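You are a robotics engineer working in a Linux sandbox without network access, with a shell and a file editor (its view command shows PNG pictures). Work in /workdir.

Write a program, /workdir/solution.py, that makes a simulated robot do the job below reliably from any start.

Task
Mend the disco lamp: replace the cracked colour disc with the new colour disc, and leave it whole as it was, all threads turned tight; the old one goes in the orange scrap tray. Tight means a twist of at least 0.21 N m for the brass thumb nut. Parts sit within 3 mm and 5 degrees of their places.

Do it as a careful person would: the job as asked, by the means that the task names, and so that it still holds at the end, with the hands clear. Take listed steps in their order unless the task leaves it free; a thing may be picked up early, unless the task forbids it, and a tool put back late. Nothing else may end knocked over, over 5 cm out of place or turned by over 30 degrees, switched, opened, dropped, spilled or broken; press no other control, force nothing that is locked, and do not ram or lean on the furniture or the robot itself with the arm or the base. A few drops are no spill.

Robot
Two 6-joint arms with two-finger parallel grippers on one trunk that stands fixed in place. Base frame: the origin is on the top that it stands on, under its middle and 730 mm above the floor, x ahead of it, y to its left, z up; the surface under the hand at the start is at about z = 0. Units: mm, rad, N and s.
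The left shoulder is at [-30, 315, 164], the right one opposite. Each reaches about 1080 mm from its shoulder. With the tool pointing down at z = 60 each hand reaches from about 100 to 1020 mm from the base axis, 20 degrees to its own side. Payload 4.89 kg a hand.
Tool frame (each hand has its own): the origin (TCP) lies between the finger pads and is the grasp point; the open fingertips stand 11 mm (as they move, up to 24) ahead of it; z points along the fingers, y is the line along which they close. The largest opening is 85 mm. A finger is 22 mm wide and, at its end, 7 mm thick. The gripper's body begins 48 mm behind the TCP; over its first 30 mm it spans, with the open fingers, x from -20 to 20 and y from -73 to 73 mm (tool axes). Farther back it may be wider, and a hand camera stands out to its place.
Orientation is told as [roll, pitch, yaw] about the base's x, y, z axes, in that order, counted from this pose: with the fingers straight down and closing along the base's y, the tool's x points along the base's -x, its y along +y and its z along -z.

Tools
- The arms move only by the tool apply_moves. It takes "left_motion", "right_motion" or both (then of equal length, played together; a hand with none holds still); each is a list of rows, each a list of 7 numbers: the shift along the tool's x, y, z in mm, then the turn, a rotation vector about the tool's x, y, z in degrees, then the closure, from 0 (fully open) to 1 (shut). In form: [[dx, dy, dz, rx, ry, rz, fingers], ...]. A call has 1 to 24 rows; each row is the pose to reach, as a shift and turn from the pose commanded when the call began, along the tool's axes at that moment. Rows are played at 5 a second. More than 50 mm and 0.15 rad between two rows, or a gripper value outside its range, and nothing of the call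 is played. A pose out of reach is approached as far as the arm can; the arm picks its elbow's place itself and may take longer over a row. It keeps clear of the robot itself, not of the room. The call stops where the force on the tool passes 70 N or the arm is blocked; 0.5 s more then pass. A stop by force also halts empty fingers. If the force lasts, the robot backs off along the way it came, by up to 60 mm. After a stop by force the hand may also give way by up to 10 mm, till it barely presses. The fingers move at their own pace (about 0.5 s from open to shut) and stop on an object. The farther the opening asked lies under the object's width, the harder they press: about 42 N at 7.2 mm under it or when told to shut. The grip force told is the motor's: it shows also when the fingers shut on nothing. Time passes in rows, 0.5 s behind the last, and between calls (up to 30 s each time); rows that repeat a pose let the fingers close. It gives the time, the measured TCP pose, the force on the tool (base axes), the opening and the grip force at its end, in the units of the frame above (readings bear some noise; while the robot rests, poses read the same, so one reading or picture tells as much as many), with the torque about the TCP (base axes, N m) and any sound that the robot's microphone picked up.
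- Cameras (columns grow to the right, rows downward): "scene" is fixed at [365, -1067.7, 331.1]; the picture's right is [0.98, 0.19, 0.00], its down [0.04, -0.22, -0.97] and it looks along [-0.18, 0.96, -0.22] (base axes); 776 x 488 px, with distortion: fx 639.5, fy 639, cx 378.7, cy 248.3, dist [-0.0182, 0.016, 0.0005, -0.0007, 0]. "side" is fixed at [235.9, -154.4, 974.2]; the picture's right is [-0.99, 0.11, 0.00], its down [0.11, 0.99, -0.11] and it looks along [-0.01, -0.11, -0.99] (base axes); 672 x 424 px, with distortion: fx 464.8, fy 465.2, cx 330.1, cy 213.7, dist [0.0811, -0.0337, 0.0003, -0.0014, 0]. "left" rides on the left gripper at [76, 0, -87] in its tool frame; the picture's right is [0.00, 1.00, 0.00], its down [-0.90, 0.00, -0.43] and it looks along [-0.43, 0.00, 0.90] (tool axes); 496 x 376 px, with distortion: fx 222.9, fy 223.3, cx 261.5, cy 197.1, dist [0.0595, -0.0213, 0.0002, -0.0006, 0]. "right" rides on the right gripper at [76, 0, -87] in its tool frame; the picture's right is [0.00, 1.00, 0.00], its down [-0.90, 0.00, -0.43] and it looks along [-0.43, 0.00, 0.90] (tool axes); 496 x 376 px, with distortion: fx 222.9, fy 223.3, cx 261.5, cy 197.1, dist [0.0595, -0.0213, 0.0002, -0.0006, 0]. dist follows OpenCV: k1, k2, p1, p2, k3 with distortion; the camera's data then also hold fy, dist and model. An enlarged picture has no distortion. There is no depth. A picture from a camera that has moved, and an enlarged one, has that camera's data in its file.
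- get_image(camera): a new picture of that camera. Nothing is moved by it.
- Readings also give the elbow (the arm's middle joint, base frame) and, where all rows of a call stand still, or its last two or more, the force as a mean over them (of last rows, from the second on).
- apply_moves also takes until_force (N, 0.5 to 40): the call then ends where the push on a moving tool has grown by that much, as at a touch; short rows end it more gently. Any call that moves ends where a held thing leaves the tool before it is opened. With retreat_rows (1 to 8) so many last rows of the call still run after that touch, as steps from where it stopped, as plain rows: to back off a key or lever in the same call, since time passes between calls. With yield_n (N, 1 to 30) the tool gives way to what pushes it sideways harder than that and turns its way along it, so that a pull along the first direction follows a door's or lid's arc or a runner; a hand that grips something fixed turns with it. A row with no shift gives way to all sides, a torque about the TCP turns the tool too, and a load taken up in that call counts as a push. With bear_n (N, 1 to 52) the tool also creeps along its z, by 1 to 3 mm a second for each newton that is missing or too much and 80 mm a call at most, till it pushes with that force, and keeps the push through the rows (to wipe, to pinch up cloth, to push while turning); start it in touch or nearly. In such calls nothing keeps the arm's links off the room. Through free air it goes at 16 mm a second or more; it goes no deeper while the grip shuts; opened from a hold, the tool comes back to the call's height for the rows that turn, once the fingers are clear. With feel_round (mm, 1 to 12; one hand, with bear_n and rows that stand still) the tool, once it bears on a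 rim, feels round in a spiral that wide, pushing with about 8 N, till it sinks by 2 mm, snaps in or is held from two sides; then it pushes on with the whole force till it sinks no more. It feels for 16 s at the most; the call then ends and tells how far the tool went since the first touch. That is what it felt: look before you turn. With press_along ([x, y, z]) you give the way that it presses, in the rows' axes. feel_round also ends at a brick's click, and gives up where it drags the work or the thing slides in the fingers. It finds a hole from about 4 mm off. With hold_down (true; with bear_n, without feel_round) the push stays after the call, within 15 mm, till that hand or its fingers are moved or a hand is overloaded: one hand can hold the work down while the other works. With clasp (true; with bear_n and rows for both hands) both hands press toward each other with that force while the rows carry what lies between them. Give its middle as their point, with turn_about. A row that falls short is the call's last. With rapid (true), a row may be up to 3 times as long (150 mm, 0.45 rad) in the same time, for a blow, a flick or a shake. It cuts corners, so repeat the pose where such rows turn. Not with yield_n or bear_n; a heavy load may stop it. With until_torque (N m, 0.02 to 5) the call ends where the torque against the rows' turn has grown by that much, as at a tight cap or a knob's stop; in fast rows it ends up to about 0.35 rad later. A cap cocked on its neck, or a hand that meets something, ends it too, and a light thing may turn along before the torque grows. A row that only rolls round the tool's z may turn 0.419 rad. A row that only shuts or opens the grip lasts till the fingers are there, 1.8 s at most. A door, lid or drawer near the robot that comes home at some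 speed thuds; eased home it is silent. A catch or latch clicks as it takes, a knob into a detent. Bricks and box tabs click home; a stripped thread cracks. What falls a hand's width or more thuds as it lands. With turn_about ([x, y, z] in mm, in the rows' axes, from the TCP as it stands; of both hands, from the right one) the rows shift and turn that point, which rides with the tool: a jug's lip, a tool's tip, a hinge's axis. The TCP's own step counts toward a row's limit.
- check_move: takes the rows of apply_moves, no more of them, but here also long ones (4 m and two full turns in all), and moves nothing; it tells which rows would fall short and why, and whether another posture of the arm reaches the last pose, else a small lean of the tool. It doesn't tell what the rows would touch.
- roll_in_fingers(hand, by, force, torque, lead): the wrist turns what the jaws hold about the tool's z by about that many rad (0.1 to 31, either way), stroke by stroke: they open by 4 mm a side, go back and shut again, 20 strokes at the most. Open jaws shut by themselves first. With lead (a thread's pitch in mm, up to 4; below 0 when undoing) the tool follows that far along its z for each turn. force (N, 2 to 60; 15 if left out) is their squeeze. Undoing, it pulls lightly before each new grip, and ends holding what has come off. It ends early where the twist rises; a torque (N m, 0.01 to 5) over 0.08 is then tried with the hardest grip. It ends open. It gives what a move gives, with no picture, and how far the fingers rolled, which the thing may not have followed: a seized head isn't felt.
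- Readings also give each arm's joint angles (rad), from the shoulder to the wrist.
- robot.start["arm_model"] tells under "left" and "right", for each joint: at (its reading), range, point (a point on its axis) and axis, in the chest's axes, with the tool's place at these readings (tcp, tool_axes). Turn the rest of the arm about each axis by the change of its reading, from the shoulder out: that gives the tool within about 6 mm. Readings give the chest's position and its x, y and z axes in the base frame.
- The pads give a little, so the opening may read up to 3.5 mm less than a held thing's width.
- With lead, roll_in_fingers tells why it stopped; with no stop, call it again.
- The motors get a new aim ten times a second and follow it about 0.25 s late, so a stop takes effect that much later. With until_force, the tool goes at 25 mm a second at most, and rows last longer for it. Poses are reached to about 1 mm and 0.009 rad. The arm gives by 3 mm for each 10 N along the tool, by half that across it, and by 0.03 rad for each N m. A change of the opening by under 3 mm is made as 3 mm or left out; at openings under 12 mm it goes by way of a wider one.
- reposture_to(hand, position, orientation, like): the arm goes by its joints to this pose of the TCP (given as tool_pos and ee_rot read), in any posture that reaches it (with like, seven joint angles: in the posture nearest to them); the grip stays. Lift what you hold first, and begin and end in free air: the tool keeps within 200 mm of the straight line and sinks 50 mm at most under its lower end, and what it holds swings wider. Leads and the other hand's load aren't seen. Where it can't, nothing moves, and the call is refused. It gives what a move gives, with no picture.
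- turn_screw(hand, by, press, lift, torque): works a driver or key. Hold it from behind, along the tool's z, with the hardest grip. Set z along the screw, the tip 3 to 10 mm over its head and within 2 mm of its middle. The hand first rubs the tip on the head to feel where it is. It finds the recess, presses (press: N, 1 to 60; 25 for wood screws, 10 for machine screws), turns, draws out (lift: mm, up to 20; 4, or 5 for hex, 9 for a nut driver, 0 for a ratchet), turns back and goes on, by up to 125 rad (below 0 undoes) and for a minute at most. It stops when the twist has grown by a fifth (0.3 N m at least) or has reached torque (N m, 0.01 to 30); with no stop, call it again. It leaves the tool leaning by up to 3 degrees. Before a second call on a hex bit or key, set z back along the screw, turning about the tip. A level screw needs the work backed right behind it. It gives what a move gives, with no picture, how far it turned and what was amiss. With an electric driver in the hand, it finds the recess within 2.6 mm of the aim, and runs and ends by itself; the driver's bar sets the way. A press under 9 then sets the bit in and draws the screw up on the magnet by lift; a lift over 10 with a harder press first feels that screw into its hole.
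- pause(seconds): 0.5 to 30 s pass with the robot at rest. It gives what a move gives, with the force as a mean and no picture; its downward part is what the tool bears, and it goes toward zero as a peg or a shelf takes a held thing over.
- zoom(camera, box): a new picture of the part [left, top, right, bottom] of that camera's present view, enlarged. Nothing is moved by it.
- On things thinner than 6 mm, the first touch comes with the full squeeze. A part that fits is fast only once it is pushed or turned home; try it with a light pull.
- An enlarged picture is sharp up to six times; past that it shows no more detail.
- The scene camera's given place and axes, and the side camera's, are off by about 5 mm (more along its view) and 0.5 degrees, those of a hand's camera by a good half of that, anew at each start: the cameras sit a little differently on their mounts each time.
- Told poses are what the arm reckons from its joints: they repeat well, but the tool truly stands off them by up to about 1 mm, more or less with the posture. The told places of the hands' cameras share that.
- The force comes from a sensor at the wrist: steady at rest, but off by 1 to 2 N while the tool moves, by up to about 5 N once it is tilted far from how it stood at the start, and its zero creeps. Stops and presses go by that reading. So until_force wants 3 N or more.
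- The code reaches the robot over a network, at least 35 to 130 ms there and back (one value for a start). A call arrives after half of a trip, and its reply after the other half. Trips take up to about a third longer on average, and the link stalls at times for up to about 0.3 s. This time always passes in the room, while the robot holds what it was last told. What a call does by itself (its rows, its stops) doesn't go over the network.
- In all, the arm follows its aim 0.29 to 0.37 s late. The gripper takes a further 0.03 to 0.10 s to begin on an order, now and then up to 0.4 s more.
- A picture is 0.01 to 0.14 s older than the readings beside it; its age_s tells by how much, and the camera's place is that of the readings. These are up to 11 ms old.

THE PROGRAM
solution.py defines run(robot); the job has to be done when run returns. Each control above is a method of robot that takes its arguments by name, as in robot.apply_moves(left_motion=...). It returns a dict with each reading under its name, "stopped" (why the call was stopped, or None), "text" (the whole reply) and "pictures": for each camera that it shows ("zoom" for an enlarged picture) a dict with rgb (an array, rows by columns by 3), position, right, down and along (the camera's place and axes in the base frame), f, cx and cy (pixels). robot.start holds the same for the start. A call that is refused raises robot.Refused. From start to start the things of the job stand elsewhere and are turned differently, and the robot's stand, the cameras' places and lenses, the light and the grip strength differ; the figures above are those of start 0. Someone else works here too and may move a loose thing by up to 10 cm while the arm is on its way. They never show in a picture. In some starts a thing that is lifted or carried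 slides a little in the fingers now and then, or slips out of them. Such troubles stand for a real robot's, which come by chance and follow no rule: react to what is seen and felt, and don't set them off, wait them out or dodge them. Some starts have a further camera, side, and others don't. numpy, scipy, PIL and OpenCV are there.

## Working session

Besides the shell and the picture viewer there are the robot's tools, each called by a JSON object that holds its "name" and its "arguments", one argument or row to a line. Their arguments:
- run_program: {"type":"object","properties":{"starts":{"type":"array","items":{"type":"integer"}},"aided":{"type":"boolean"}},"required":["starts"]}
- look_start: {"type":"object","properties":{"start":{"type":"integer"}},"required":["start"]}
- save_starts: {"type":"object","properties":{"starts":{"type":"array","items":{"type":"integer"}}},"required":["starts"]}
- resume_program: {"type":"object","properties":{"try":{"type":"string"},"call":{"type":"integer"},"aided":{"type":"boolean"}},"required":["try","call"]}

Start 0 reads:
t: 0.0
left_tool_pos: [386.6, -35.1, 339.4]
left_ee_rot: [0.0, 0.0, 0.0]
left_contact_force: [0.0, 0.0, 0.0]
left_wrist_torque: [0.0, 0.0, 0.0]
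left_width: 85.1
left_grip_force: 0.0
left_joint angles: [0.707, 0.122, 0.0, 1.459, 1.581, 1.571, 0.707]
left_elbow: [95.3, 381.1, 585.9]
right_tool_pos: [338.5, -447.2, 339.7]
right_ee_rot: [0.001, 0.002, 0.002]
right_contact_force: [0.0, 0.0, 0.0]
right_wrist_torque: [0.0, 0.0, 0.0]
right_width: 85.1
right_grip_force: 0.1
right_joint angles: [-0.597, -0.6, 0.0, 1.998, 1.396, 1.571, -0.599]
right_elbow: [-134.9, -279.0, 514.9]
chest position: [-0.0, 0.2, 164.0]
chest axes: [[1.0, 0.0002, 0.0], [-0.0002, 1.0, 0.0], [0.0, 0.0, 1.0]]
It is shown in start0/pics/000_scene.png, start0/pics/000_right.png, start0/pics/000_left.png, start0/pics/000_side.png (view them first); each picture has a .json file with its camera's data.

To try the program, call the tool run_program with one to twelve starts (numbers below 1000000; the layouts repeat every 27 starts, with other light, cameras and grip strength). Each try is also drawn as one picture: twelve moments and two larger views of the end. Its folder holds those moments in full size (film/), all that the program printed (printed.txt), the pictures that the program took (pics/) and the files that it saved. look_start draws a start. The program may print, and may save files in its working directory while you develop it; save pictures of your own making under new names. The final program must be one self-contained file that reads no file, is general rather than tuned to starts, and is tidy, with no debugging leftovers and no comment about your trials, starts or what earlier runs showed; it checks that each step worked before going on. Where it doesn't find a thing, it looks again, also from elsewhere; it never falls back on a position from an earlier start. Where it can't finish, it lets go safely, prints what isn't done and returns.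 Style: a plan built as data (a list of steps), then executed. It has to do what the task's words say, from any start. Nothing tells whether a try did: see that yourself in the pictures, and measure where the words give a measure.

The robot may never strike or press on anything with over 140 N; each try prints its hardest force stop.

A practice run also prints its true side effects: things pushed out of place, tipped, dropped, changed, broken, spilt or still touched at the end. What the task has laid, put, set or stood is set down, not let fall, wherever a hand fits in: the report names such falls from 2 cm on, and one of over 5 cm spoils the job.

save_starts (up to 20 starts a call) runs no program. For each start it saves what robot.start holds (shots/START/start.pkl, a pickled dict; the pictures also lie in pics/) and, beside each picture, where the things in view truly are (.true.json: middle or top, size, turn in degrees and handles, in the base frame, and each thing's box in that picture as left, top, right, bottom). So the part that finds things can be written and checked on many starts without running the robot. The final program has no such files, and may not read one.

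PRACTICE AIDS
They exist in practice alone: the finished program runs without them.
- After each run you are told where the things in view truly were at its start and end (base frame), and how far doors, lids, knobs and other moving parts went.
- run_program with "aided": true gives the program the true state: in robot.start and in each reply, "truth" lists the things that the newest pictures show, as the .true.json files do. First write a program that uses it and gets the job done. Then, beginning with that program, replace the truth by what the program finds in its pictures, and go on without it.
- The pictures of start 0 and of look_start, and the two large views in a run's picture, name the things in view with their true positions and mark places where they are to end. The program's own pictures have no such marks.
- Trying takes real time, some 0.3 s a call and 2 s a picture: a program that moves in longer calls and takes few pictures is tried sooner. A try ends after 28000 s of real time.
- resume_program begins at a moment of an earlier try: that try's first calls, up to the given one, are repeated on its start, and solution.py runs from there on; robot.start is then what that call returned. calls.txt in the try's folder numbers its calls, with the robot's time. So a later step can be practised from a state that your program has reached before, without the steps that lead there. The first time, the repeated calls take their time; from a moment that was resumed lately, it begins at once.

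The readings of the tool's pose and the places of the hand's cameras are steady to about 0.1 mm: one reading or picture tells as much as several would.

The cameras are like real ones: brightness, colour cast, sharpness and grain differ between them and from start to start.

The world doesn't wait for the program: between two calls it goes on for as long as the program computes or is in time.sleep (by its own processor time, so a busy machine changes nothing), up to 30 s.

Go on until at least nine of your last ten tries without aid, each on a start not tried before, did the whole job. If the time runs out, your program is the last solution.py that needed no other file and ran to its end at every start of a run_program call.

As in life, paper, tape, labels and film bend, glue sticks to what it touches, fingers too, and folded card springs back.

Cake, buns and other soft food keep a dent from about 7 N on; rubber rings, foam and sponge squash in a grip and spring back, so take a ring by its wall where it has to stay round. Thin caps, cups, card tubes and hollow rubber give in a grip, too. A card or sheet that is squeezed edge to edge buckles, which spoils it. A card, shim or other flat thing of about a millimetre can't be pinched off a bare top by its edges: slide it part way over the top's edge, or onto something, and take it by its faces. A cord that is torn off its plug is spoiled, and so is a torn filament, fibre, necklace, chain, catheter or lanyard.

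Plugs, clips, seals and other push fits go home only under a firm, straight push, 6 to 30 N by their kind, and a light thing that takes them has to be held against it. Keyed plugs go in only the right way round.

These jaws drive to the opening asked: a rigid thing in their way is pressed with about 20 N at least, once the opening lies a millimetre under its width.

```bash
cd /workdir; ls -laR . | head -50; cat start0/pics/*.json; nproc; free -g; python3 -c "import cv2, scipy, numpy; print(cv2.__version__, scipy.__version__, numpy.__version__)"
```

```text
.:
total 16
drwxr-xr-x  4 agent agent 4096 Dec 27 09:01 .
drwxr-xr-x 22 root  root  4096 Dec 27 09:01 ..
drwxr-xr-x  2 agent agent 4096 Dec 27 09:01 pics
drwxr-xr-x  3 agent agent 4096 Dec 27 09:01 start0

./pics:
total 8
drwxr-xr-x 2 agent agent 4096 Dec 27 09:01 .
drwxr-xr-x 4 agent agent 4096 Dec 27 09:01 ..

./start0:
total 12
drwxr-xr-x 3 agent agent 4096 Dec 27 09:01 .
drwxr-xr-x 4 agent agent 4096 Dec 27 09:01 ..
drwxr-xr-x 2 agent agent 4096 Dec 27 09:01 pics

./start0/pics:
total 1672
drwxr-xr-x 2 agent agent   4096 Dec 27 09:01 .
drwxr-xr-x 3 agent agent   4096 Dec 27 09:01 ..
-rw-r--r-- 1 agent agent    269 Jan  1  1970 000_left.json
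-rw-r--r-- 1 agent agent 312001 Jan  1  1970 000_left.png
-rw-r--r-- 1 agent agent    272 Jan  1  1970 000_right.json
-rw-r--r-- 1 agent agent 306706 Jan  1  1970 000_right.png
-rw-r--r-- 1 agent agent    273 Jan  1  1970 000_scene.json
-rw-r--r-- 1 agent agent 611649 Jan  1  1970 000_scene.png
-rw-r--r-- 1 agent agent    275 Jan  1  1970 000_side.json
-rw-r--r-- 1 agent agent 447817 Jan  1  1970 000_side.png
{"position": [310.7, -34.5, 425.6], "right": [-0.0011, 1.0, -0.0005], "down": [0.903, 0.0011, 0.4297], "along": [0.4297, 0.0001, -0.903], "f": 222.9, "cx": 261.5, "cy": 197.1, "fy": 223.3, "dist": [0.0595, -0.0213, 0.0002, -0.0006, 0], "model": "radial", "age_s": 0.05}{"position": [262.9, -447.1, 426.5], "right": [-0.0018, 1.0, 0.0009], "down": [0.9035, 0.0012, 0.4285], "along": [0.4285, 0.0015, -0.9035], "f": 222.9, "cx": 261.5, "cy": 197.1, "fy": 223.3, "dist": [0.0595, -0.0213, 0.0002, -0.0006, 0], "model": "radial", "age_s": 0.025}{"position": [365.0, -1067.7, 331.1], "right": [0.9827, 0.1853, 0.0], "down": [0.0412, -0.2185, -0.975], "along": [-0.1807, 0.9581, -0.2223], "f": 639.5, "cx": 378.7, "cy": 248.3, "fy": 639.0, "dist": [-0.0182, 0.016, 0.0005, -0.0007, 0], "model": "radial", "age_s": 0.041}{"position": [235.9, -154.4, 974.2], "right": [-0.9936, 0.1131, 0.0], "down": [0.1124, 0.9875, -0.1102], "along": [-0.0125, -0.1095, -0.9939], "f": 464.8, "cx": 330.1, "cy": 213.7, "fy": 465.2, "dist": [0.0811, -0.0337, 0.0003, -0.0014, 0], "model": "radial", "age_s": 0.014}2
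               total        used        free      shared  buff/cache   available
Mem:               3           0           3           0           0           3
Swap:              0           0           0
4.12.0 1.16.1 2.3.5
```

View /workdir/start0/pics/000_scene.png

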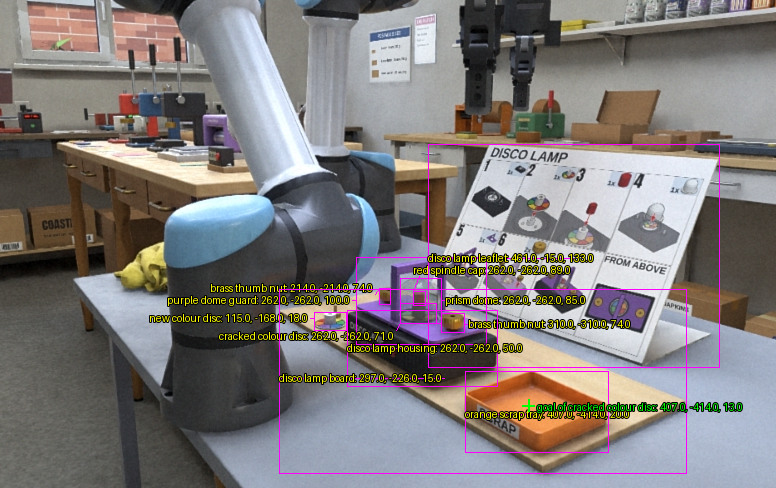

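View /workdir/start0/pics/000_side.png

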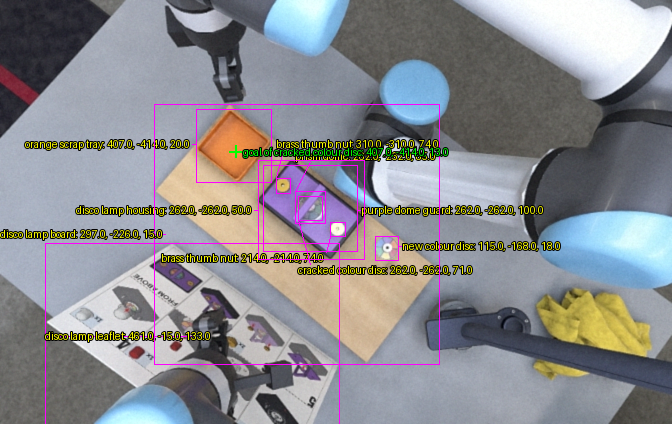

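View /workdir/start0/pics/000_left.png

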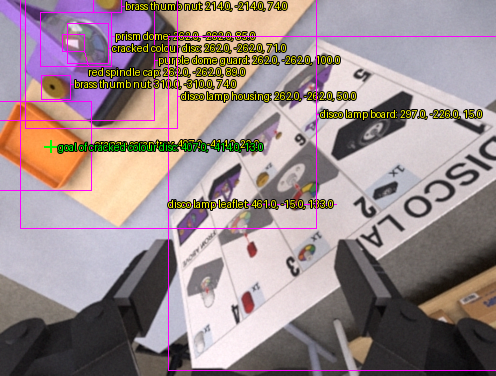

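View /workdir/start0/pics/000_right.png

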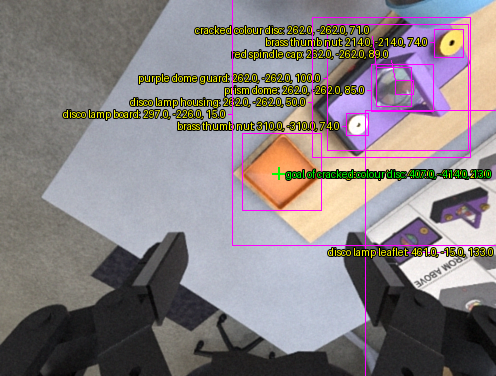

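{"name": "save_starts", "arguments": {
  "starts": [0,1,2,3,4,5,6,7,8,9,10,11,12,13]
}}

```text
shots/0: start.pkl, pics/000_scene.true.json, pics/000_right.true.json, pics/000_left.true.json, pics/000_side.true.json
shots/1: start.pkl, pics/000_scene.true.json, pics/000_right.true.json, pics/000_left.true.json, pics/000_side.true.json
shots/2: start.pkl, pics/000_scene.true.json, pics/000_right.true.json, pics/000_left.true.json, pics/000_side.true.json
shots/3: start.pkl, pics/000_scene.true.json, pics/000_right.true.json, pics/000_left.true.json, pics/000_side.true.json
shots/4: start.pkl, pics/000_scene.true.json, pics/000_right.true.json, pics/000_left.true.json, pics/000_side.true.json
shots/5: start.pkl, pics/000_scene.true.json, pics/000_right.true.json, pics/000_left.true.json, pics/000_side.true.json
shots/6: start.pkl, pics/000_scene.true.json, pics/000_right.true.json, pics/000_left.true.json, pics/000_side.true.json
shots/7: start.pkl, pics/000_scene.true.json, pics/000_right.true.json, pics/000_left.true.json, pics/000_side.true.json
shots/8: start.pkl, pics/000_scene.true.json, pics/000_right.true.json, pics/000_left.true.json, pics/000_side.true.json
shots/9: start.pkl, pics/000_scene.true.json, pics/000_right.true.json, pics/000_left.true.json, pics/000_side.true.json
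shots/10: start.pkl, pics/000_scene.true.json, pics/000_right.true.json, pics/000_left.true.json, pics/000_side.true.json
shots/11: start.pkl, pics/000_scene.true.json, pics/000_right.true.json, pics/000_left.true.json, pics/000_side.true.json
shots/12: start.pkl, pics/000_scene.true.json, pics/000_right.true.json, pics/000_left.true.json, pics/000_side.true.json
shots/13: start.pkl, pics/000_scene.true.json, pics/000_right.true.json, pics/000_left.true.json, pics/000_side.true.json
```

```bash
cd /workdir; cat > solution.py <<'E'
import numpy as np
from PIL import Image
def run(robot):
    s=robot.start
    for k,v in s.items():
        if k not in('pictures',): print(k, repr(v)[:3000])
    print(dir(robot))
    for b in ([440,135,730,370],[470,150,600,250],[570,150,720,260],[440,215,580,320],[550,230,700,345],[340,250,505,390],[370,255,470,345],[300,295,365,345]):
        r=robot.zoom(camera='scene',box=b)
        print({k:(v if k!='rgb' else v.shape) for k,v in r['pictures']['zoom'].items()})
    print(r.keys(), r['text'])
    for b in ([250,150,370,270],[365,225,410,270],[290,185,335,230]):
        r=robot.zoom(camera='side',box=b)
    r=robot.zoom(camera='right',box=[310,10,480,160])
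    r=robot.zoom(camera='left',box=[160,40,490,370])
    print({k:(v if k!='rgb' else v.shape) for k,v in r['pictures']['zoom'].items()})
E
```

```text
(no output)
```

{"name": "run_program", "arguments": {
  "starts": [0],
  "aided": true
}}

```text
start 0: the program ran to its end; ended at 2 s after 13 calls; force stops 0; side effects: none; picture: runs/002_start0/film.png
truly, at the start (base frame, mm): new colour disc middle [115.0, -168.0, 18.0], turned 166.0 degrees; prism dome middle [262.0, -262.0, 85.0], turned -45.0 degrees; purple dome guard middle [262.0, -262.0, 100.0], turned -45.0 degrees; red spindle cap middle [262.0, -262.0, 89.0], turned -45.0 degrees; brass thumb nut middle [214.0, -214.0, 74.0], turned -45.0 degrees; brass thumb nut middle [310.0, -310.0, 74.0], turned -45.0 degrees; cracked colour disc middle [262.0, -262.0, 71.0], turned -45.0 degrees; disco scrap top [407.0, -414.0, 13.0], turned -45.0 degrees; disco lamp leaflet middle [461.0, -15.0, 133.0], turned -42.0 degrees; orange scrap tray middle [407.0, -414.0, 20.0], turned -45.0 degrees; disco lamp housing middle [262.0, -262.0, 50.0], turned -45.0 degrees; disco lamp board middle [297.0, -226.0, 15.0], turned -45.0 degrees
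truly, at the end (base frame, mm): new colour disc middle [115.0, -168.0, 18.0], turned 166.0 degrees; prism dome middle [262.0, -262.0, 85.0], turned -45.0 degrees; purple dome guard middle [262.0, -262.0, 100.0], turned -45.0 degrees; red spindle cap middle [262.0, -262.0, 89.0], turned -45.0 degrees; brass thumb nut middle [214.0, -214.0, 74.0], turned -45.0 degrees; brass thumb nut middle [310.0, -310.0, 74.0], turned -45.0 degrees; cracked colour disc middle [262.0, -262.0, 71.0], turned -45.0 degrees; disco scrap top [407.0, -414.0, 13.0], turned -45.0 degrees; disco lamp leaflet middle [461.0, -15.0, 133.0], turned -42.0 degrees; orange scrap tray middle [407.0, -414.0, 20.0], turned -45.0 degrees; disco lamp housing middle [262.0, -262.0, 50.0], turned -45.0 degrees; disco lamp board middle [297.0, -226.0, 15.0], turned -45.0 degrees
', '__weakref__', '_answer', '_n', 'start']
{'position': array([  365. , -1067.7,   331.1]), 'right': array([0.9827, 0.1853, 0.    ]), 'down': array([ 0.0412, -0.2185, -0.975 ]), 'along': array([-0.1807,  0.9581, -0.2223]), 'f': 1318.2, 'cx': -39.5, 'cy': 235.2, 'age_s': 0.024, 'rgb': (487, 776, 3)}
{'position': array([  365. , -1067.7,   331.1]), 'right': array([0.9827, 0.1853, 0.    ]), 'down': array([ 0.0412, -0.2185, -0.975 ]), 'along': array([-0.1807,  0.9581, -0.2223]), 'f': 3106.1, 'cx': -373.0, 'cy': 479.2, 'age_s': 0.026, 'rgb': (487, 776, 3)}
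{'position': array([  365. , -1067.7,   331.1]), 'right': array([0.9827, 0.1853, 0.    ]), 'down': array([ 0.0412, -0.2185, -0.975 ]), 'along': array([-0.1807,  0.9581, -0.2223]), 'f': 2815.4, 'cx': -789.4, 'cy': 435.8, 'age_s': 0.029, 'rgb': (487, 776, 3)}
{'position': array([  365. , -1067.7,   331.1]), 'right': array([0.9827, 0.1853, 0.    ]), 'down': array([ 0.0412, -0.2185, -0.975 ]), 'along': array([-0.1807,  0.9581, -0.2223]), 'f': 2960.6, 'cx': -221.2, 'cy': 154.6, 'age_s': 0.022, 'rgb': (487, 776, 3)}
{'position': array([  365. , -1067.7,   331.1]), 'right': array([0.9827, 0.1853, 0.    ]), 'down': array([ 0.0412, -0.2185, -0.975 ]), 'along': array([-0.1807,  0.9581, -0.2223]), 'f': 2697.3, 'cx': -654.9, 'cy': 77.8, 'age_s': 0.025, 'rgb': (487, 776, 3)}
{'position': array([  365. , -1067.7,   331.1]), 'right': array([0.9827, 0.1853, 0.    ]), 'down': array([ 0.0412, -0.2185, -0.975 ]), 'along': array([-0.1807,  0.9581, -0.2223]), 'f': 2220.5, 'cx': 235.4, 'cy': -5.9, 'age_s': 0.018, 'rgb': (487, 776, 3)}
{'position': array([  365. , -1067.7,   331.1]), 'right': array([0.9827, 0.1853, 0.    ]), 'down': array([ 0.0412, -0.2185, -0.975 ]), 'along': array([-0.1807,  0.9581, -0.2223]), 'f': 3457.3, 'cx': 164.3, 'cy': -36.3, 'age_s': 0.031, 'rgb': (487, 776, 3)}
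{'position': array([  365. , -1067.7,   331.1]), 'right': array([0.9827, 0.1853, 0.    ]), 'down': array([ 0.0412, -0.2185, -0.975 ]), 'along': array([-0.1807,  0.9581, -0.2223]), 'f': 6217.3, 'cx': 837.1, 'cy': -454.2, 'age_s': 0.024, 'rgb': (487, 776, 3)}
dict_keys(['stopped', 'text', '9.72 times; it has an f, cx and cy of its own', 'truth', 'pictures']) 9.72 times; it has an f, cx and cy of its own
{'position': array([310.7, -34.5, 425.6]), 'right': array([-9.e-04,  1.e+00, -5.e-04]), 'down': array([0.903 , 0.001 , 0.4297]), 'along': array([ 0.4297, -0.    , -0.903 ]), 'f': 261.0, 'cx': 199.3, 'cy': 178.9, 'age_s': 0.049, 'rgb': (375, 496, 3)}
```

```bash
cd /workdir; ls -R runs | head -60; cat runs/002_start0/printed.txt | cut -c1-2500; cat runs/002_start0/calls.txt; cat shots/0/pics/000_side.true.json
```

```text
runs:
002_start0

runs/002_start0:
calls.txt
film
film.png
pics
printed.txt
solution.py

runs/002_start0/film:
00_0s.png
01_0s.png
02_0s.png
03_0s.png
04_0s.png
05_0s.png
06_2s.png
07_2s.png
08_2s.png
09_2s.png
10_2s.png
11_2s.png

runs/002_start0/pics:
000_left.json
000_left.png
000_right.json
000_right.png
000_scene.json
000_scene.png
000_side.json
000_side.png
001_zoom.json
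001_zoom.png
002_zoom.json
002_zoom.png
003_zoom.json
003_zoom.png
004_zoom.json
004_zoom.png
005_zoom.json
005_zoom.png
006_zoom.json
006_zoom.png
007_zoom.json
007_zoom.png
008_zoom.json
008_zoom.png
009_zoom.json
009_zoom.png
010_zoom.json
010_zoom.png
011_zoom.json
011_zoom.png
012_zoom.json
012_zoom.png
013_zoom.json
013_zoom.png
stopped None
text 't: 0.0\nleft_tool_pos: [386.6, -35.1, 339.4]\nleft_ee_rot: [0.0, 0.0, 0.0]\nleft_contact_force: [0.0, 0.0, 0.0]\nleft_wrist_torque: [0.0, 0.0, 0.0]\nleft_width: 85.1\nleft_grip_force: 0.0\nleft_joint angles: [0.707, 0.122, 0.0, 1.459, 1.581, 1.571, 0.707]\nleft_elbow: [95.3, 381.1, 585.9]\nright_tool_pos: [338.5, -447.2, 339.7]\nright_ee_rot: [0.001, 0.002, 0.002]\nright_contact_force: [0.0, 0.0, 0.0]\nright_wrist_torque: [0.0, 0.0, 0.0]\nright_width: 85.1\nright_grip_force: 0.1\nright_joint angles: [-0.597, -0.6, 0.0, 1.998, 1.396, 1.571, -0.599]\nright_elbow: [-134.9, -279.0, 514.9]\nchest position: [-0.0, 0.2, 164.0]\nchest axes: [[1.0, 0.0002, 0.0], [-0.0002, 1.0, 0.0], [0.0, 0.0, 1.0]]'
t 0.0
left_tool_pos [386.6, -35.1, 339.4]
left_ee_rot [0.0, 0.0, 0.0]
left_contact_force [0.0, 0.0, 0.0]
left_wrist_torque [0.0, 0.0, 0.0]
left_width 85.1
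left_grip_force 0.0
left_joint angles [0.707, 0.122, 0.0, 1.459, 1.581, 1.571, 0.707]
left_elbow [95.3, 381.1, 585.9]
right_tool_pos [338.5, -447.2, 339.7]
right_ee_rot [0.001, 0.002, 0.002]
right_contact_force [0.0, 0.0, 0.0]
right_wrist_torque [0.0, 0.0, 0.0]
right_width 85.1
right_grip_force 0.1
right_joint angles [-0.597, -0.6, 0.0, 1.998, 1.396, 1.571, -0.599]
right_elbow [-134.9, -279.0, 514.9]
chest position [-0.0, 0.2, 164.0]
chest axes [[1.0, 0.0002, 0.0], [-0.0002, 1.0, 0.0], [0.0, 0.0, 1.0]]
truth [{'name': 'new colour disc', 'centre': [115.0, -168.0, 18.0], 'size': [48.0, 48.0, 18.0], 'yaw': 166.0, 'tilt': 0, 'foot_top_z': [9.0, 27.0]}, {'name': 'prism dome', 'centre': [262.0, -262.0, 85.0], 'size': [72.0, 72.0, 62.0], 'yaw': -45.0, 'tilt': 0, 'foot_top_z': [54.0, 116.0]}, {'name': 'purple dome guard', 'centre': [262.0, -262.0, 100.0], 'size': [172.0, 92.0, 78.0], 'yaw': -45.0, 'tilt': 0, 'foot_top_z': [61.0, 139.0]}, {'name': 'red spindle cap', 'centre': [262.0, -262.0, 89.0], 'size': [15.0, 15.0, 16.0], 'yaw': -45.0, 'tilt': 0, 'foot_top_z': [81.0, 97.0]}, {'name': 'brass thumb nut', 'centre': [214.0, -214.0, 74.0], 'size': [28.0, 28.0, 18.0], 'yaw': -45.0, 'tilt': 0, 'foot_top_z': [65.0, 83.0]}, {'name': 'brass thumb nut', 'centre': [310.0, -310.0, 74.0], 'size': [28.0, 28.0, 18.0], 'yaw': -45.0, 'tilt': 0, 'foot_top_z': [65.0, 83.0]}, {'name': 'cracked colour disc', 'centre': [262.0, -262.0, 71.0], 'size': [48.0, 48.0, 18.0], 'yaw': -45.0, 'tilt': 0, 'foot_top_z': [62.0, 80.0]}, {'name': 'disco scrap', 'top': [407.0, -414.0, 13.0], 'size': [104.0, 104.0], 'yaw': -45.0}, {'name': 'disco lamp leaflet', 'centre': [461.0, -15.0, 133.0], 'size': [420.0, 193.0, 265.0], 'yaw': -42.0, 'tilt': 0, 'foot_top_z': [0.0, 265.0]}, {'name': 'orange scrap tray', 'centre':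 [407.0, -414.0, 20.0], 'size': [110.0, 110.0, 22.0], 'yaw': -45.0, 'tilt': 0, 'foot_top_z': [9.0, 31.0]}, {'name': 'disco lamp housing', 'centre': [262.0, -262.0, 50.0], 'size': [190.0, 110.0, 82.0], 'yaw': -45.0, 'tilt': 0, 'foot_top_z': [9.0, 91.0]}, {'name': 'disco lamp board', 'centre': [297.0, -226.0, 15.0], 'size': [560.0, 240.0, 29.0], 'yaw': -45.0, 'tilt': 0, 'foot_top_z': [0.0, 29.0]}]
arm_model {'left': {'at': [0.70651, 0.1227, 0.0, 1.45927, 1.58197, 1.57062, 0.70703], 'range': [[-2.96706, 2.96706], [-1.65806, 1.95477], [0.0, 0.0], [0.03491, 2.86234], [-1.15192, 4.76475], [-2.96706, 2.96706], [-3.05433, 3.05433]], 'point': [[60.0, 420.0, 0.0], [-29.6, 315.0, 0.0], [-29.6, 315.0, 0.0], [95.0, 380.9, 421.8], [393.2, 126.4, 417.4], [310.7, 29.8, 417.4], [386.8, -35.1, 317.4]], 'axis': [[0.0, 0.0, -1.0], [0.6492, 0.7606, 0.0], [0.0, 0.0, 0.0], [0.6492, 0.7606, 0.0], [-0.6492, -0.7606, 0.0], [0.7606, -0.6492, -0.0001], [0.0002, 0.0001, 1.0]], 'slides': [False, False, False, False, False, False, False], 'tcp': [386.7, -35.1, 175.4], 'tool_axes': [[-1.0, -0.0006, 0.0002], [-0.0006, 1.0, -0.0001], [-0.0002, -0.0001, -1.0]]}, 'right': {'at': [-0.5969, -0.60057, 0.0, 1.99858, 1.39591, 1.5708, -0.59795], 'range': [[-2.96706, 2.96706], [-1.65806, 1.95477], [0.0, 0.0], [0.03491, 2.86234], [-1.15192, 4.76475], [-2.96706, 2.96706], [-3.05433, 3.05433]], 'point': [[60.0, -420.0, 0.0], [137.6, -305.9, 0.0], [137.6, -305.9, 0.0], [-134.7, -279.2, 350.7], [184.7, -496.3, 418.1], [256.1, -391.2, 418.1], [338.6, -447.3, 317.9]], 'axis': [[0.0, 0.0, 1.0], [0.562, 0.8271, 0.0], [0.0, 0.0, 0.0], [0.562, 0.8271, 0.0], [-0.562, -0.8271, 0.0], [-0.8271, 0.562, 0.0021], [-0.0017, 0.0012, -1.0]], 'slides': [False, False, False, False, False, False, False], 'tcp': [338.4, -447.1, 175.8], 'tool_axes':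 [[-1.0, -0.0011, 0.0017], [-0.0011, 1.0, 0.0012], [-0.0017, 0.0012, -1.0]]}}
['Refused', '__class__', '__delattr__', '__dict__', '__dir__', '__doc__', '__eq__', '__firstlineno__', '__format__', '__ge__', '__getattr__', '__getattribute__', '__getstate__', '__gt__', '__hash__', '__init__', '__init_subclass__', '__le__', '__lt__', '__module__', '__ne__', '__new__', '__reduce__', '__reduce_ex__', '__repr__', '__setattr__', '__sizeof__', '__static_attributes__', '__str__', '__subclasshook__', '__weakref__', '_answer', '_n', 'start']
{'position': array([  365. , -1067.7,   331.1]), 'right': array([0.9827, 0.1853, 0.    ]), 'down': array([ 0.0412, -0.2185, -0.975 ]), 'along': array([-0.1807,  0.9581, -0.2223]), 'f': 1318.2, 'cx': -39.5, 'cy': 235.2, 'age_s': 0.024, 'rgb': (487, 776, 3)}
{'position': array([  365. , -1067.7,   331.1]), 'right': array([0.9827, 0.1853, 0.    ]), 'down': array([ 0.0412, -0.2185, -0.975 ]), 'along': array([-0.1807,  0.9581, -0.2223]), 'f': 3106.1, 'cx': -373.0, 'cy': 479.2, 'age_s': 0.026, 'rgb': (487, 776, 3)}
{'position': array([  365. , -1067.7,   331.1]), 'right': array([0.9827, 0.1853, 0.    ]), 'down': array([ 0.0412, -0.2185, -0.975 ]), 'along': array([-0.1807,  0.9581, -0.2223]), 'f': 2815.4, 'cx': -789.4, 'cy': 435.8, 'age_s': 0.029, 'rgb': (487, 776, 3)}
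{'position': array([  365. , -1067.7,   331.1]), 'right': array([0.9827, 0.1853, 0.    ]), 'down': array([ 0.0412, -0.2185, -0.975 ]), 'along': array([-0.1807,  0.9581, -0.2223]), 'f': 2960.6, 'cx': -221.2, 'cy': 154.6, 'age_s': 0.022, 'rgb': (487, 776, 3)}
{'position': array([  365. , -1067.7,   331.1]), 'right': array([0.9827, 0.1853, 0.    ]), 'down': array([ 0.0412, -0.2185, -0.975 ]), 'along': array([-0.1807,  0.9581, -0.2223]), 'f': 2697.3, 'cx': -654.9, 'cy': 77.8, 'age_s': 0.025, 'rgb': (487, 776, 3)}
{'position': array([  365. , -1067.7,   331.1]), 'right': array([0.9827, 0.1853, 0.    ]), 'down': array([ 0.0412, -0.2185, -0.975 ]), 'along': array([-0.1807,  0.9581, -0.2223]), 'f': 2220.5, 'cx': 235.4, 'cy': -5.9, 'age_s': 0.018, 'rgb': (487, 776, 3)}
{'position': array([  365. , -1067.7,   331.1]), 'right': array([0.9827, 0.1853, 0.    ]), 'down': array([ 0.0412, -0.2185, -0.975 ]), 'along': array([-0.1807,  0.9581, -0.2223]), 'f': 3457.3, 'cx': 164.3, 'cy': -36.3, 'age_s': 0.031, 'rgb': (487, 776, 3)}
{'position': array([  365. , -1067.7,   331.1]), 'right': array([0.9827, 0.1853, 0.    ]), 'down': array([ 0.0412, -0.2185, -0.975 ]), 'along': array([-0.1807,  0.9581, -0.2223]), 'f': 6217.3, 'cx': 837.1, 'cy': -454.2, 'age_s': 0.024, 'rgb': (487, 776, 3)}
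dict_keys(['stopped', 'text', '9.72 times; it has an f, cx and cy of its own', 'truth', 'pictures']) 9.72 times; it has an f, cx and cy of its own
{'position': array([310.7, -34.5, 425.6]), 'right': array([-9.e-04,  1.e+00, -5.e-04]), 'down': array([0.903 , 0.001 , 0.4297]), 'along': array([ 0.4297, -0.    , -0.903 ]), 'f': 261.0, 'cx': 199.3, 'cy': 178.9, 'age_s': 0.049, 'rgb': (375, 496, 3)}
1 0.1 s zoom
2 0.3 s zoom
3 0.5 s zoom
4 0.7 s zoom
5 0.8 s zoom
6 1.0 s zoom
7 1.2 s zoom
8 1.3 s zoom
9 1.5 s zoom
10 1.7 s zoom
11 1.9 s zoom
12 2.0 s zoom
13 2.2 s zoom
{"time_s": 0.0, "things": [{"name": "new colour disc", "centre": [115.0, -168.0, 18.0], "size": [48.0, 48.0, 18.0], "yaw": 166.0, "tilt": 0, "foot_top_z": [9.0, 27.0], "box": [375, 236, 398, 260]}, {"name": "prism dome", "centre": [262.0, -262.0, 85.0], "size": [72.0, 72.0, 62.0], "yaw": -45.0, "tilt": 0, "foot_top_z": [54.0, 116.0], "box": [295, 191, 325, 223]}, {"name": "purple dome guard", "centre": [262.0, -262.0, 100.0], "size": [172.0, 92.0, 78.0], "yaw": -45.0, "tilt": 0, "foot_top_z": [61.0, 139.0], "box": [263, 165, 357, 251]}, {"name": "red spindle cap", "centre": [262.0, -262.0, 89.0], "size": [15.0, 15.0, 16.0], "yaw": -45.0, "tilt": 0, "foot_top_z": [81.0, 97.0]}, {"name": "brass thumb nut", "centre": [214.0, -214.0, 74.0], "size": [28.0, 28.0, 18.0], "yaw": -45.0, "tilt": 0, "foot_top_z": [65.0, 83.0], "box": [330, 222, 345, 236]}, {"name": "brass thumb nut", "centre": [310.0, -310.0, 74.0], "size": [28.0, 28.0, 18.0], "yaw": -45.0, "tilt": 0, "foot_top_z": [65.0, 83.0], "box": [276, 178, 290, 193]}, {"name": "cracked colour disc", "centre": [262.0, -262.0, 71.0], "size": [48.0, 48.0, 18.0], "yaw": -45.0, "tilt": 0, "foot_top_z": [62.0, 80.0], "box": [298, 196, 322, 220]}, {"name": "disco scrap", "top":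 [407.0, -414.0, 13.0], "size": [104.0, 104.0], "yaw": -45.0}, {"name": "disco lamp leaflet", "centre": [461.0, -15.0, 133.0], "size": [420.0, 193.0, 265.0], "yaw": -42.0, "tilt": 0, "foot_top_z": [0.0, 265.0], "box": [45, 243, 339, 433]}, {"name": "orange scrap tray", "centre": [407.0, -414.0, 20.0], "size": [110.0, 110.0, 22.0], "yaw": -45.0, "tilt": 0, "foot_top_z": [9.0, 31.0], "box": [196, 109, 271, 182]}, {"name": "disco lamp housing", "centre": [262.0, -262.0, 50.0], "size": [190.0, 110.0, 82.0], "yaw": -45.0, "tilt": 0, "foot_top_z": [9.0, 91.0], "box": [258, 160, 364, 259]}, {"name": "disco lamp board", "centre": [297.0, -226.0, 15.0], "size": [560.0, 240.0, 29.0], "yaw": -45.0, "tilt": 0, "foot_top_z": [0.0, 29.0], "box": [154, 104, 439, 364]}]}
```

View /workdir/runs/002_start0/pics/001_zoom.png

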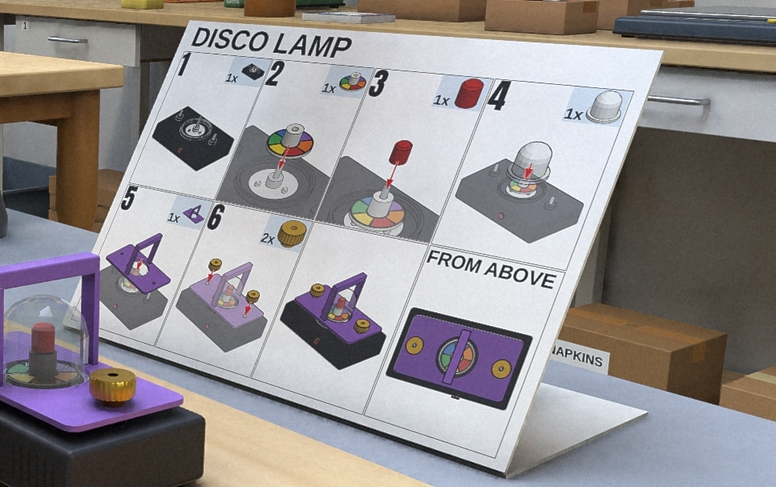

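View /workdir/runs/002_start0/pics/002_zoom.png

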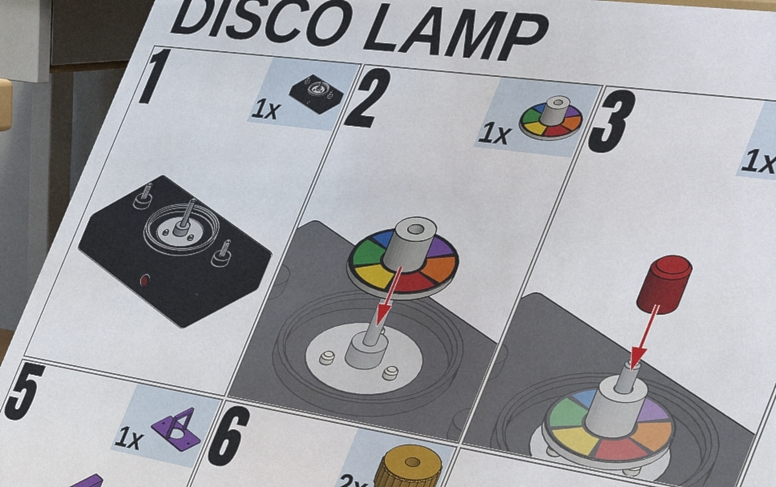

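View /workdir/runs/002_start0/pics/003_zoom.png

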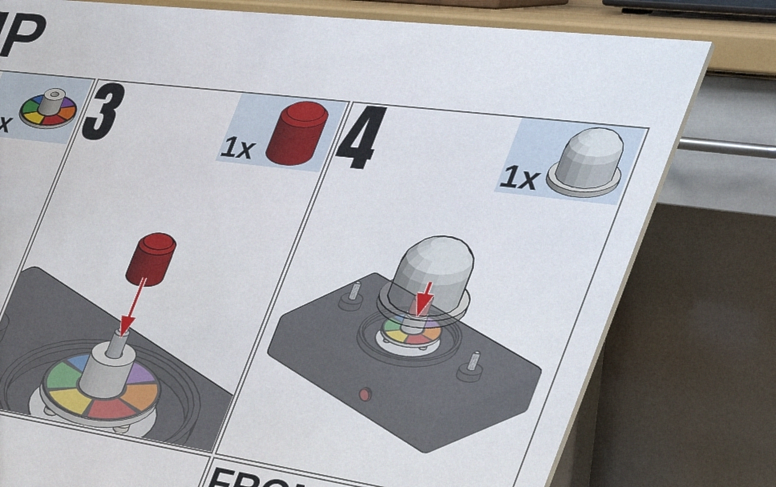

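View /workdir/runs/002_start0/pics/004_zoom.png

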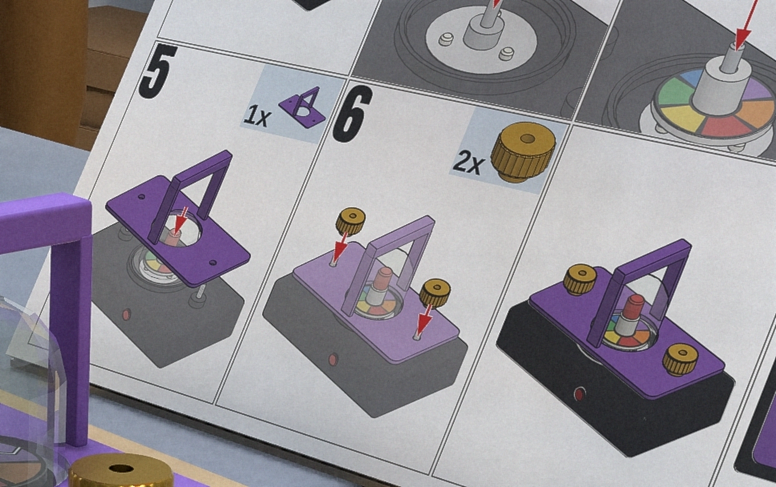

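View /workdir/runs/002_start0/pics/005_zoom.png

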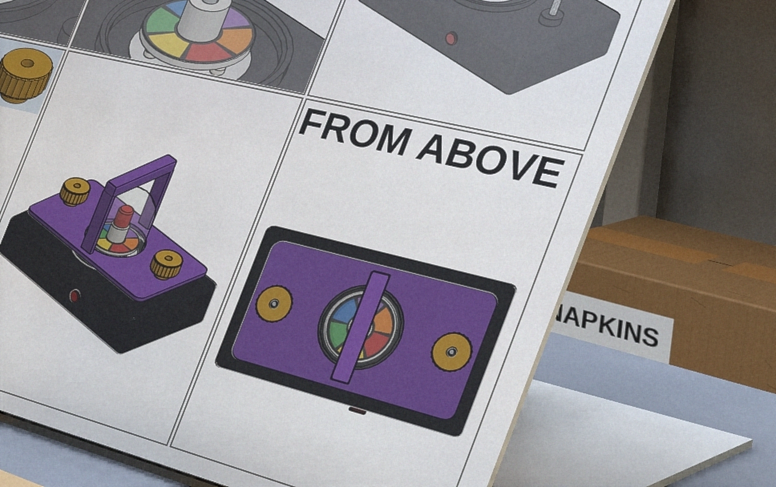

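View /workdir/runs/002_start0/pics/006_zoom.png

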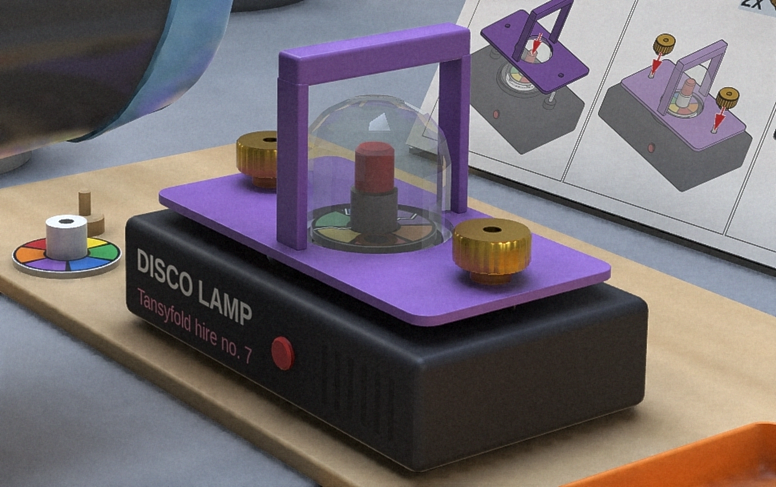

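View /workdir/runs/002_start0/pics/008_zoom.png

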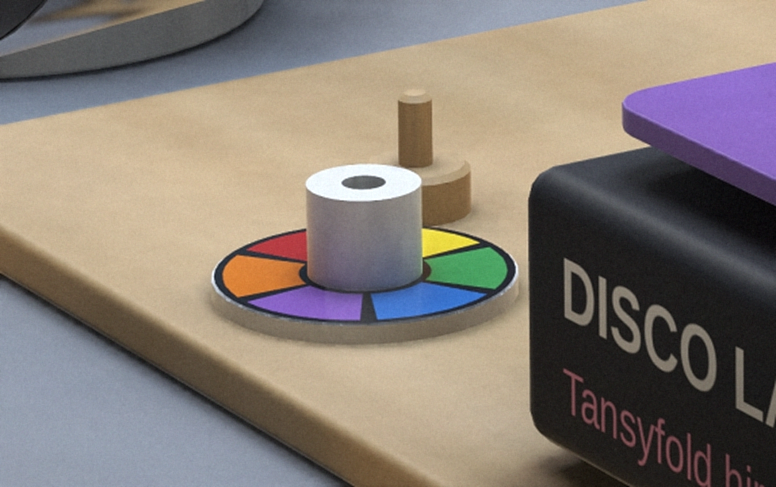

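View /workdir/runs/002_start0/pics/009_zoom.png

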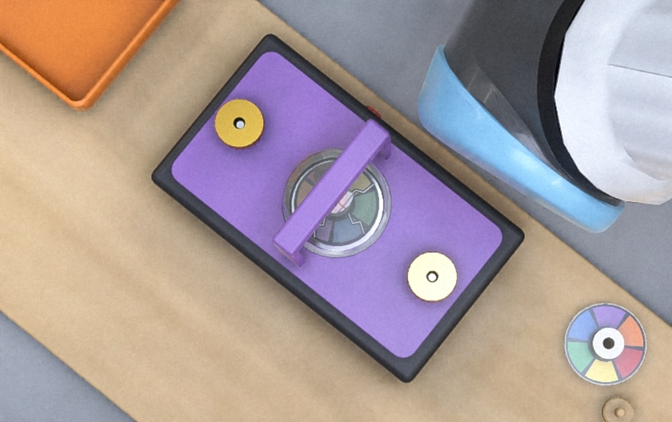

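View /workdir/runs/002_start0/pics/012_zoom.png

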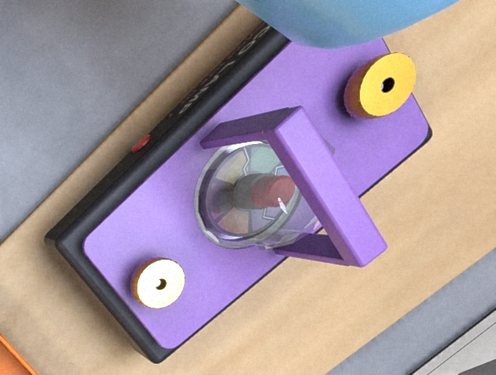

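{"name": "save_starts", "arguments": {
  "starts": [14,15,16]
}}

```text
shots/14: start.pkl, pics/000_scene.true.json, pics/000_right.true.json, pics/000_left.true.json, pics/000_side.true.json
shots/15: start.pkl, pics/000_scene.true.json, pics/000_right.true.json, pics/000_left.true.json, pics/000_side.true.json
shots/16: start.pkl, pics/000_scene.true.json, pics/000_right.true.json, pics/000_left.true.json, pics/000_side.true.json
```

```bash
cd /workdir; cat > tools_summary.py <<'E'
import pickle, json, glob, numpy as np, cv2, os
rows=[]
for s in range(17):
    d=pickle.load(open(f'shots/{s}/start.pkl','rb'))
    th={}
    for f in glob.glob(f'shots/{s}/pics/*.true.json'):
        for t in json.load(open(f))['things']:
            th[(t['name'],tuple(t.get('centre',t.get('top'))))]=t
    print('START',s,list(d['pictures'].keys()),d['left_tool_pos'],d['right_tool_pos'],d['left_ee_rot'],d['right_ee_rot'],d['chest position'], d['pictures']['scene']['position'])
    H=[t for k,t in th.items() if 'housing' in k[0]][0]
    a=np.radians(H['yaw']); R=np.array([[np.cos(a),np.sin(a)],[-np.sin(a),np.cos(a)]])
    for k,t in sorted(th.items()):
        c=np.array(k[1]); l=R@(c[:2]-H['centre'][:2])
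        print('   ',k[0].ljust(22),c,t['size'],t['yaw'],t.get('foot_top_z'),' local',l.round(0))
E
python3 tools_summary.py | head -150
```

```text
START 0 ['scene', 'right', 'left', 'side'] [386.6, -35.1, 339.4] [338.5, -447.2, 339.7] [0.0, 0.0, 0.0] [0.001, 0.002, 0.002] [-0.0, 0.2, 164.0] [  365.  -1067.7   331.1]
    brass thumb nut        [ 214. -214.   74.] [28.0, 28.0, 18.0] -45.0 [65.0, 83.0]  local [-68.   0.]
    brass thumb nut        [ 310. -310.   74.] [28.0, 28.0, 18.0] -45.0 [65.0, 83.0]  local [68. -0.]
    cracked colour disc    [ 262. -262.   71.] [48.0, 48.0, 18.0] -45.0 [62.0, 80.0]  local [0. 0.]
    disco lamp board       [ 297. -226.   15.] [560.0, 240.0, 29.0] -45.0 [0.0, 29.0]  local [-1. 50.]
    disco lamp housing     [ 262. -262.   50.] [190.0, 110.0, 82.0] -45.0 [9.0, 91.0]  local [0. 0.]
    disco lamp leaflet     [461. -15. 133.] [420.0, 193.0, 265.0] -42.0 [0.0, 265.0]  local [-34. 315.]
    disco scrap            [ 407. -414.   13.] [104.0, 104.0] -45.0 None  local [210.  -5.]
    new colour disc        [ 115. -168.   18.] [48.0, 48.0, 18.0] 166.0 [9.0, 27.0]  local [-170.  -37.]
    orange scrap tray      [ 407. -414.   20.] [110.0, 110.0, 22.0] -45.0 [9.0, 31.0]  local [210.  -5.]
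    prism dome             [ 262. -262.   85.] [72.0, 72.0, 62.0] -45.0 [54.0, 116.0]  local [0. 0.]
    purple dome guard      [ 262. -262.  100.] [172.0, 92.0, 78.0] -45.0 [61.0, 139.0]  local [0. 0.]
    red spindle cap        [ 262. -262.   89.] [15.0, 15.0, 16.0] -45.0 [81.0, 97.0]  local [0. 0.]
START 1 ['scene', 'right', 'left', 'side'] [472.5, -44.4, 272.2] [475.6, -577.6, 321.3] [0.0, 0.0, 0.0] [0.0, 0.0, 0.0] [-0.0, 0.1, 164.0] [  387.3 -1111.8   430.5]
    brass thumb nut        [ 214. -214.   74.] [28.0, 28.0, 18.0] -45.0 [65.0, 83.0]  local [-68.   0.]
    brass thumb nut        [ 310. -310.   74.] [28.0, 28.0, 18.0] -45.0 [65.0, 83.0]  local [68. -0.]
    cracked colour disc    [ 262. -262.   71.] [48.0, 48.0, 18.0] -45.0 [62.0, 80.0]  local [0. 0.]
    disco lamp board       [ 297. -226.   15.] [560.0, 240.0, 29.0] -45.0 [0.0, 29.0]  local [-1. 50.]
    disco lamp housing     [ 262. -262.   50.] [190.0, 110.0, 82.0] -45.0 [9.0, 91.0]  local [0. 0.]
    disco lamp leaflet     [486.   4. 133.] [420.0, 193.0, 265.0] -53.0 [0.0, 265.0]  local [-30. 346.]
    disco scrap            [ 407. -414.   13.] [104.0, 104.0] -45.0 None  local [210.  -5.]
    new colour disc        [182. -95.  18.] [48.0, 48.0, 18.0] -52.0 [9.0, 27.0]  local [-175.   62.]
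    orange scrap tray      [ 407. -414.   20.] [110.0, 110.0, 22.0] -45.0 [9.0, 31.0]  local [210.  -5.]
    prism dome             [ 262. -262.   85.] [72.0, 72.0, 62.0] -45.0 [54.0, 116.0]  local [0. 0.]
    purple dome guard      [ 262. -262.  100.] [172.0, 92.0, 78.0] -45.0 [61.0, 139.0]  local [0. 0.]
    red spindle cap        [ 262. -262.   89.] [15.0, 15.0, 16.0] -45.0 [81.0, 97.0]  local [0. 0.]
START 2 ['scene', 'right', 'left', 'side'] [552.3, -97.0, 275.4] [339.0, -447.4, 306.8] [0.0, 0.0, -0.002] [-0.002, 0.0, 0.0] [0.1, -0.0, 164.1] [ 565.1 -950.2  504.6]
    brass thumb nut        [ 214. -214.   74.] [28.0, 28.0, 18.0] -45.0 [65.0, 83.0]  local [-68.   0.]
    brass thumb nut        [ 310. -310.   74.] [28.0, 28.0, 18.0] -45.0 [65.0, 83.0]  local [68. -0.]
    cracked colour disc    [ 262. -262.   71.] [48.0, 48.0, 18.0] -45.0 [62.0, 80.0]  local [0. 0.]
    disco lamp board       [ 297. -226.   15.] [560.0, 240.0, 29.0] -45.0 [0.0, 29.0]  local [-1. 50.]
    disco lamp housing     [ 262. -262.   50.] [190.0, 110.0, 82.0] -45.0 [9.0, 91.0]  local [0. 0.]
    disco lamp leaflet     [453.   1. 133.] [420.0, 193.0, 265.0] -44.0 [0.0, 265.0]  local [-51. 321.]
    disco scrap            [ 407. -414.   13.] [104.0, 104.0] -45.0 None  local [210.  -5.]
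    new colour disc        [ 156. -139.   18.] [48.0, 48.0, 18.0] 170.0 [9.0, 27.0]  local [-162.   12.]
    orange scrap tray      [ 407. -414.   20.] [110.0, 110.0, 22.0] -45.0 [9.0, 31.0]  local [210.  -5.]
    prism dome             [ 262. -262.   85.] [72.0, 72.0, 62.0] -45.0 [54.0, 116.0]  local [0. 0.]
    purple dome guard      [ 262. -262.  100.] [172.0, 92.0, 78.0] -45.0 [61.0, 139.0]  local [0. 0.]
    red spindle cap        [ 262. -262.   89.] [15.0, 15.0, 16.0] -45.0 [81.0, 97.0]  local [0. 0.]
START 3 ['scene', 'right', 'left', 'side'] [383.5, -64.0, 319.9] [432.0, -537.5, 325.2] [-0.002, 0.0, 0.0] [0.0, -0.002, 0.0] [0.1, 0.0, 164.1] [  439.3 -1106.3   368.5]
    brass thumb nut        [ 214. -214.   74.] [28.0, 28.0, 18.0] -45.0 [65.0, 83.0]  local [-68.   0.]
    brass thumb nut        [ 310. -310.   74.] [28.0, 28.0, 18.0] -45.0 [65.0, 83.0]  local [68. -0.]
    cracked colour disc    [ 262. -262.   71.] [48.0, 48.0, 18.0] -45.0 [62.0, 80.0]  local [0. 0.]
    disco lamp board       [ 297. -226.   15.] [560.0, 240.0, 29.0] -45.0 [0.0, 29.0]  local [-1. 50.]
    disco lamp housing     [ 262. -262.   50.] [190.0, 110.0, 82.0] -45.0 [9.0, 91.0]  local [0. 0.]
    disco lamp leaflet     [477.  -6. 133.] [420.0, 193.0, 265.0] -55.0 [0.0, 265.0]  local [-29. 333.]
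    disco scrap            [ 407. -414.   13.] [104.0, 104.0] -45.0 None  local [210.  -5.]
    new colour disc        [ 114. -157.   22.] [48.0, 48.0, 18.0] 95.0 [8.0, 36.0]  local [-179.  -30.]
    orange scrap tray      [ 407. -414.   20.] [110.0, 110.0, 22.0] -45.0 [9.0, 31.0]  local [210.  -5.]
    prism dome             [ 262. -262.   85.] [72.0, 72.0, 62.0] -45.0 [54.0, 116.0]  local [0. 0.]
    purple dome guard      [ 262. -262.  100.] [172.0, 92.0, 78.0] -45.0 [61.0, 139.0]  local [0. 0.]
    red spindle cap        [ 262. -262.   89.] [15.0, 15.0, 16.0] -45.0 [81.0, 97.0]  local [0. 0.]
START 4 ['scene', 'right', 'left', 'side'] [604.7, 498.9, 275.6] [557.4, -64.9, 355.8] [0.0, 0.0, -0.002] [0.0, 0.0, 0.0] [-0.0, 0.2, 164.0] [ 771.9 -585.1  426.1]Traceback (most recent call last):
  File "/workdir/tools_summary.py", line 10, in <module>
    H=[t for k,t in th.items() if 'housing' in k[0]][0]
      ~~~~~~~~~~~~~~~~~~~~~~~~~~~~~~~~~~~~~~~~~~~~~~^^^
IndexError: list index out of range
```

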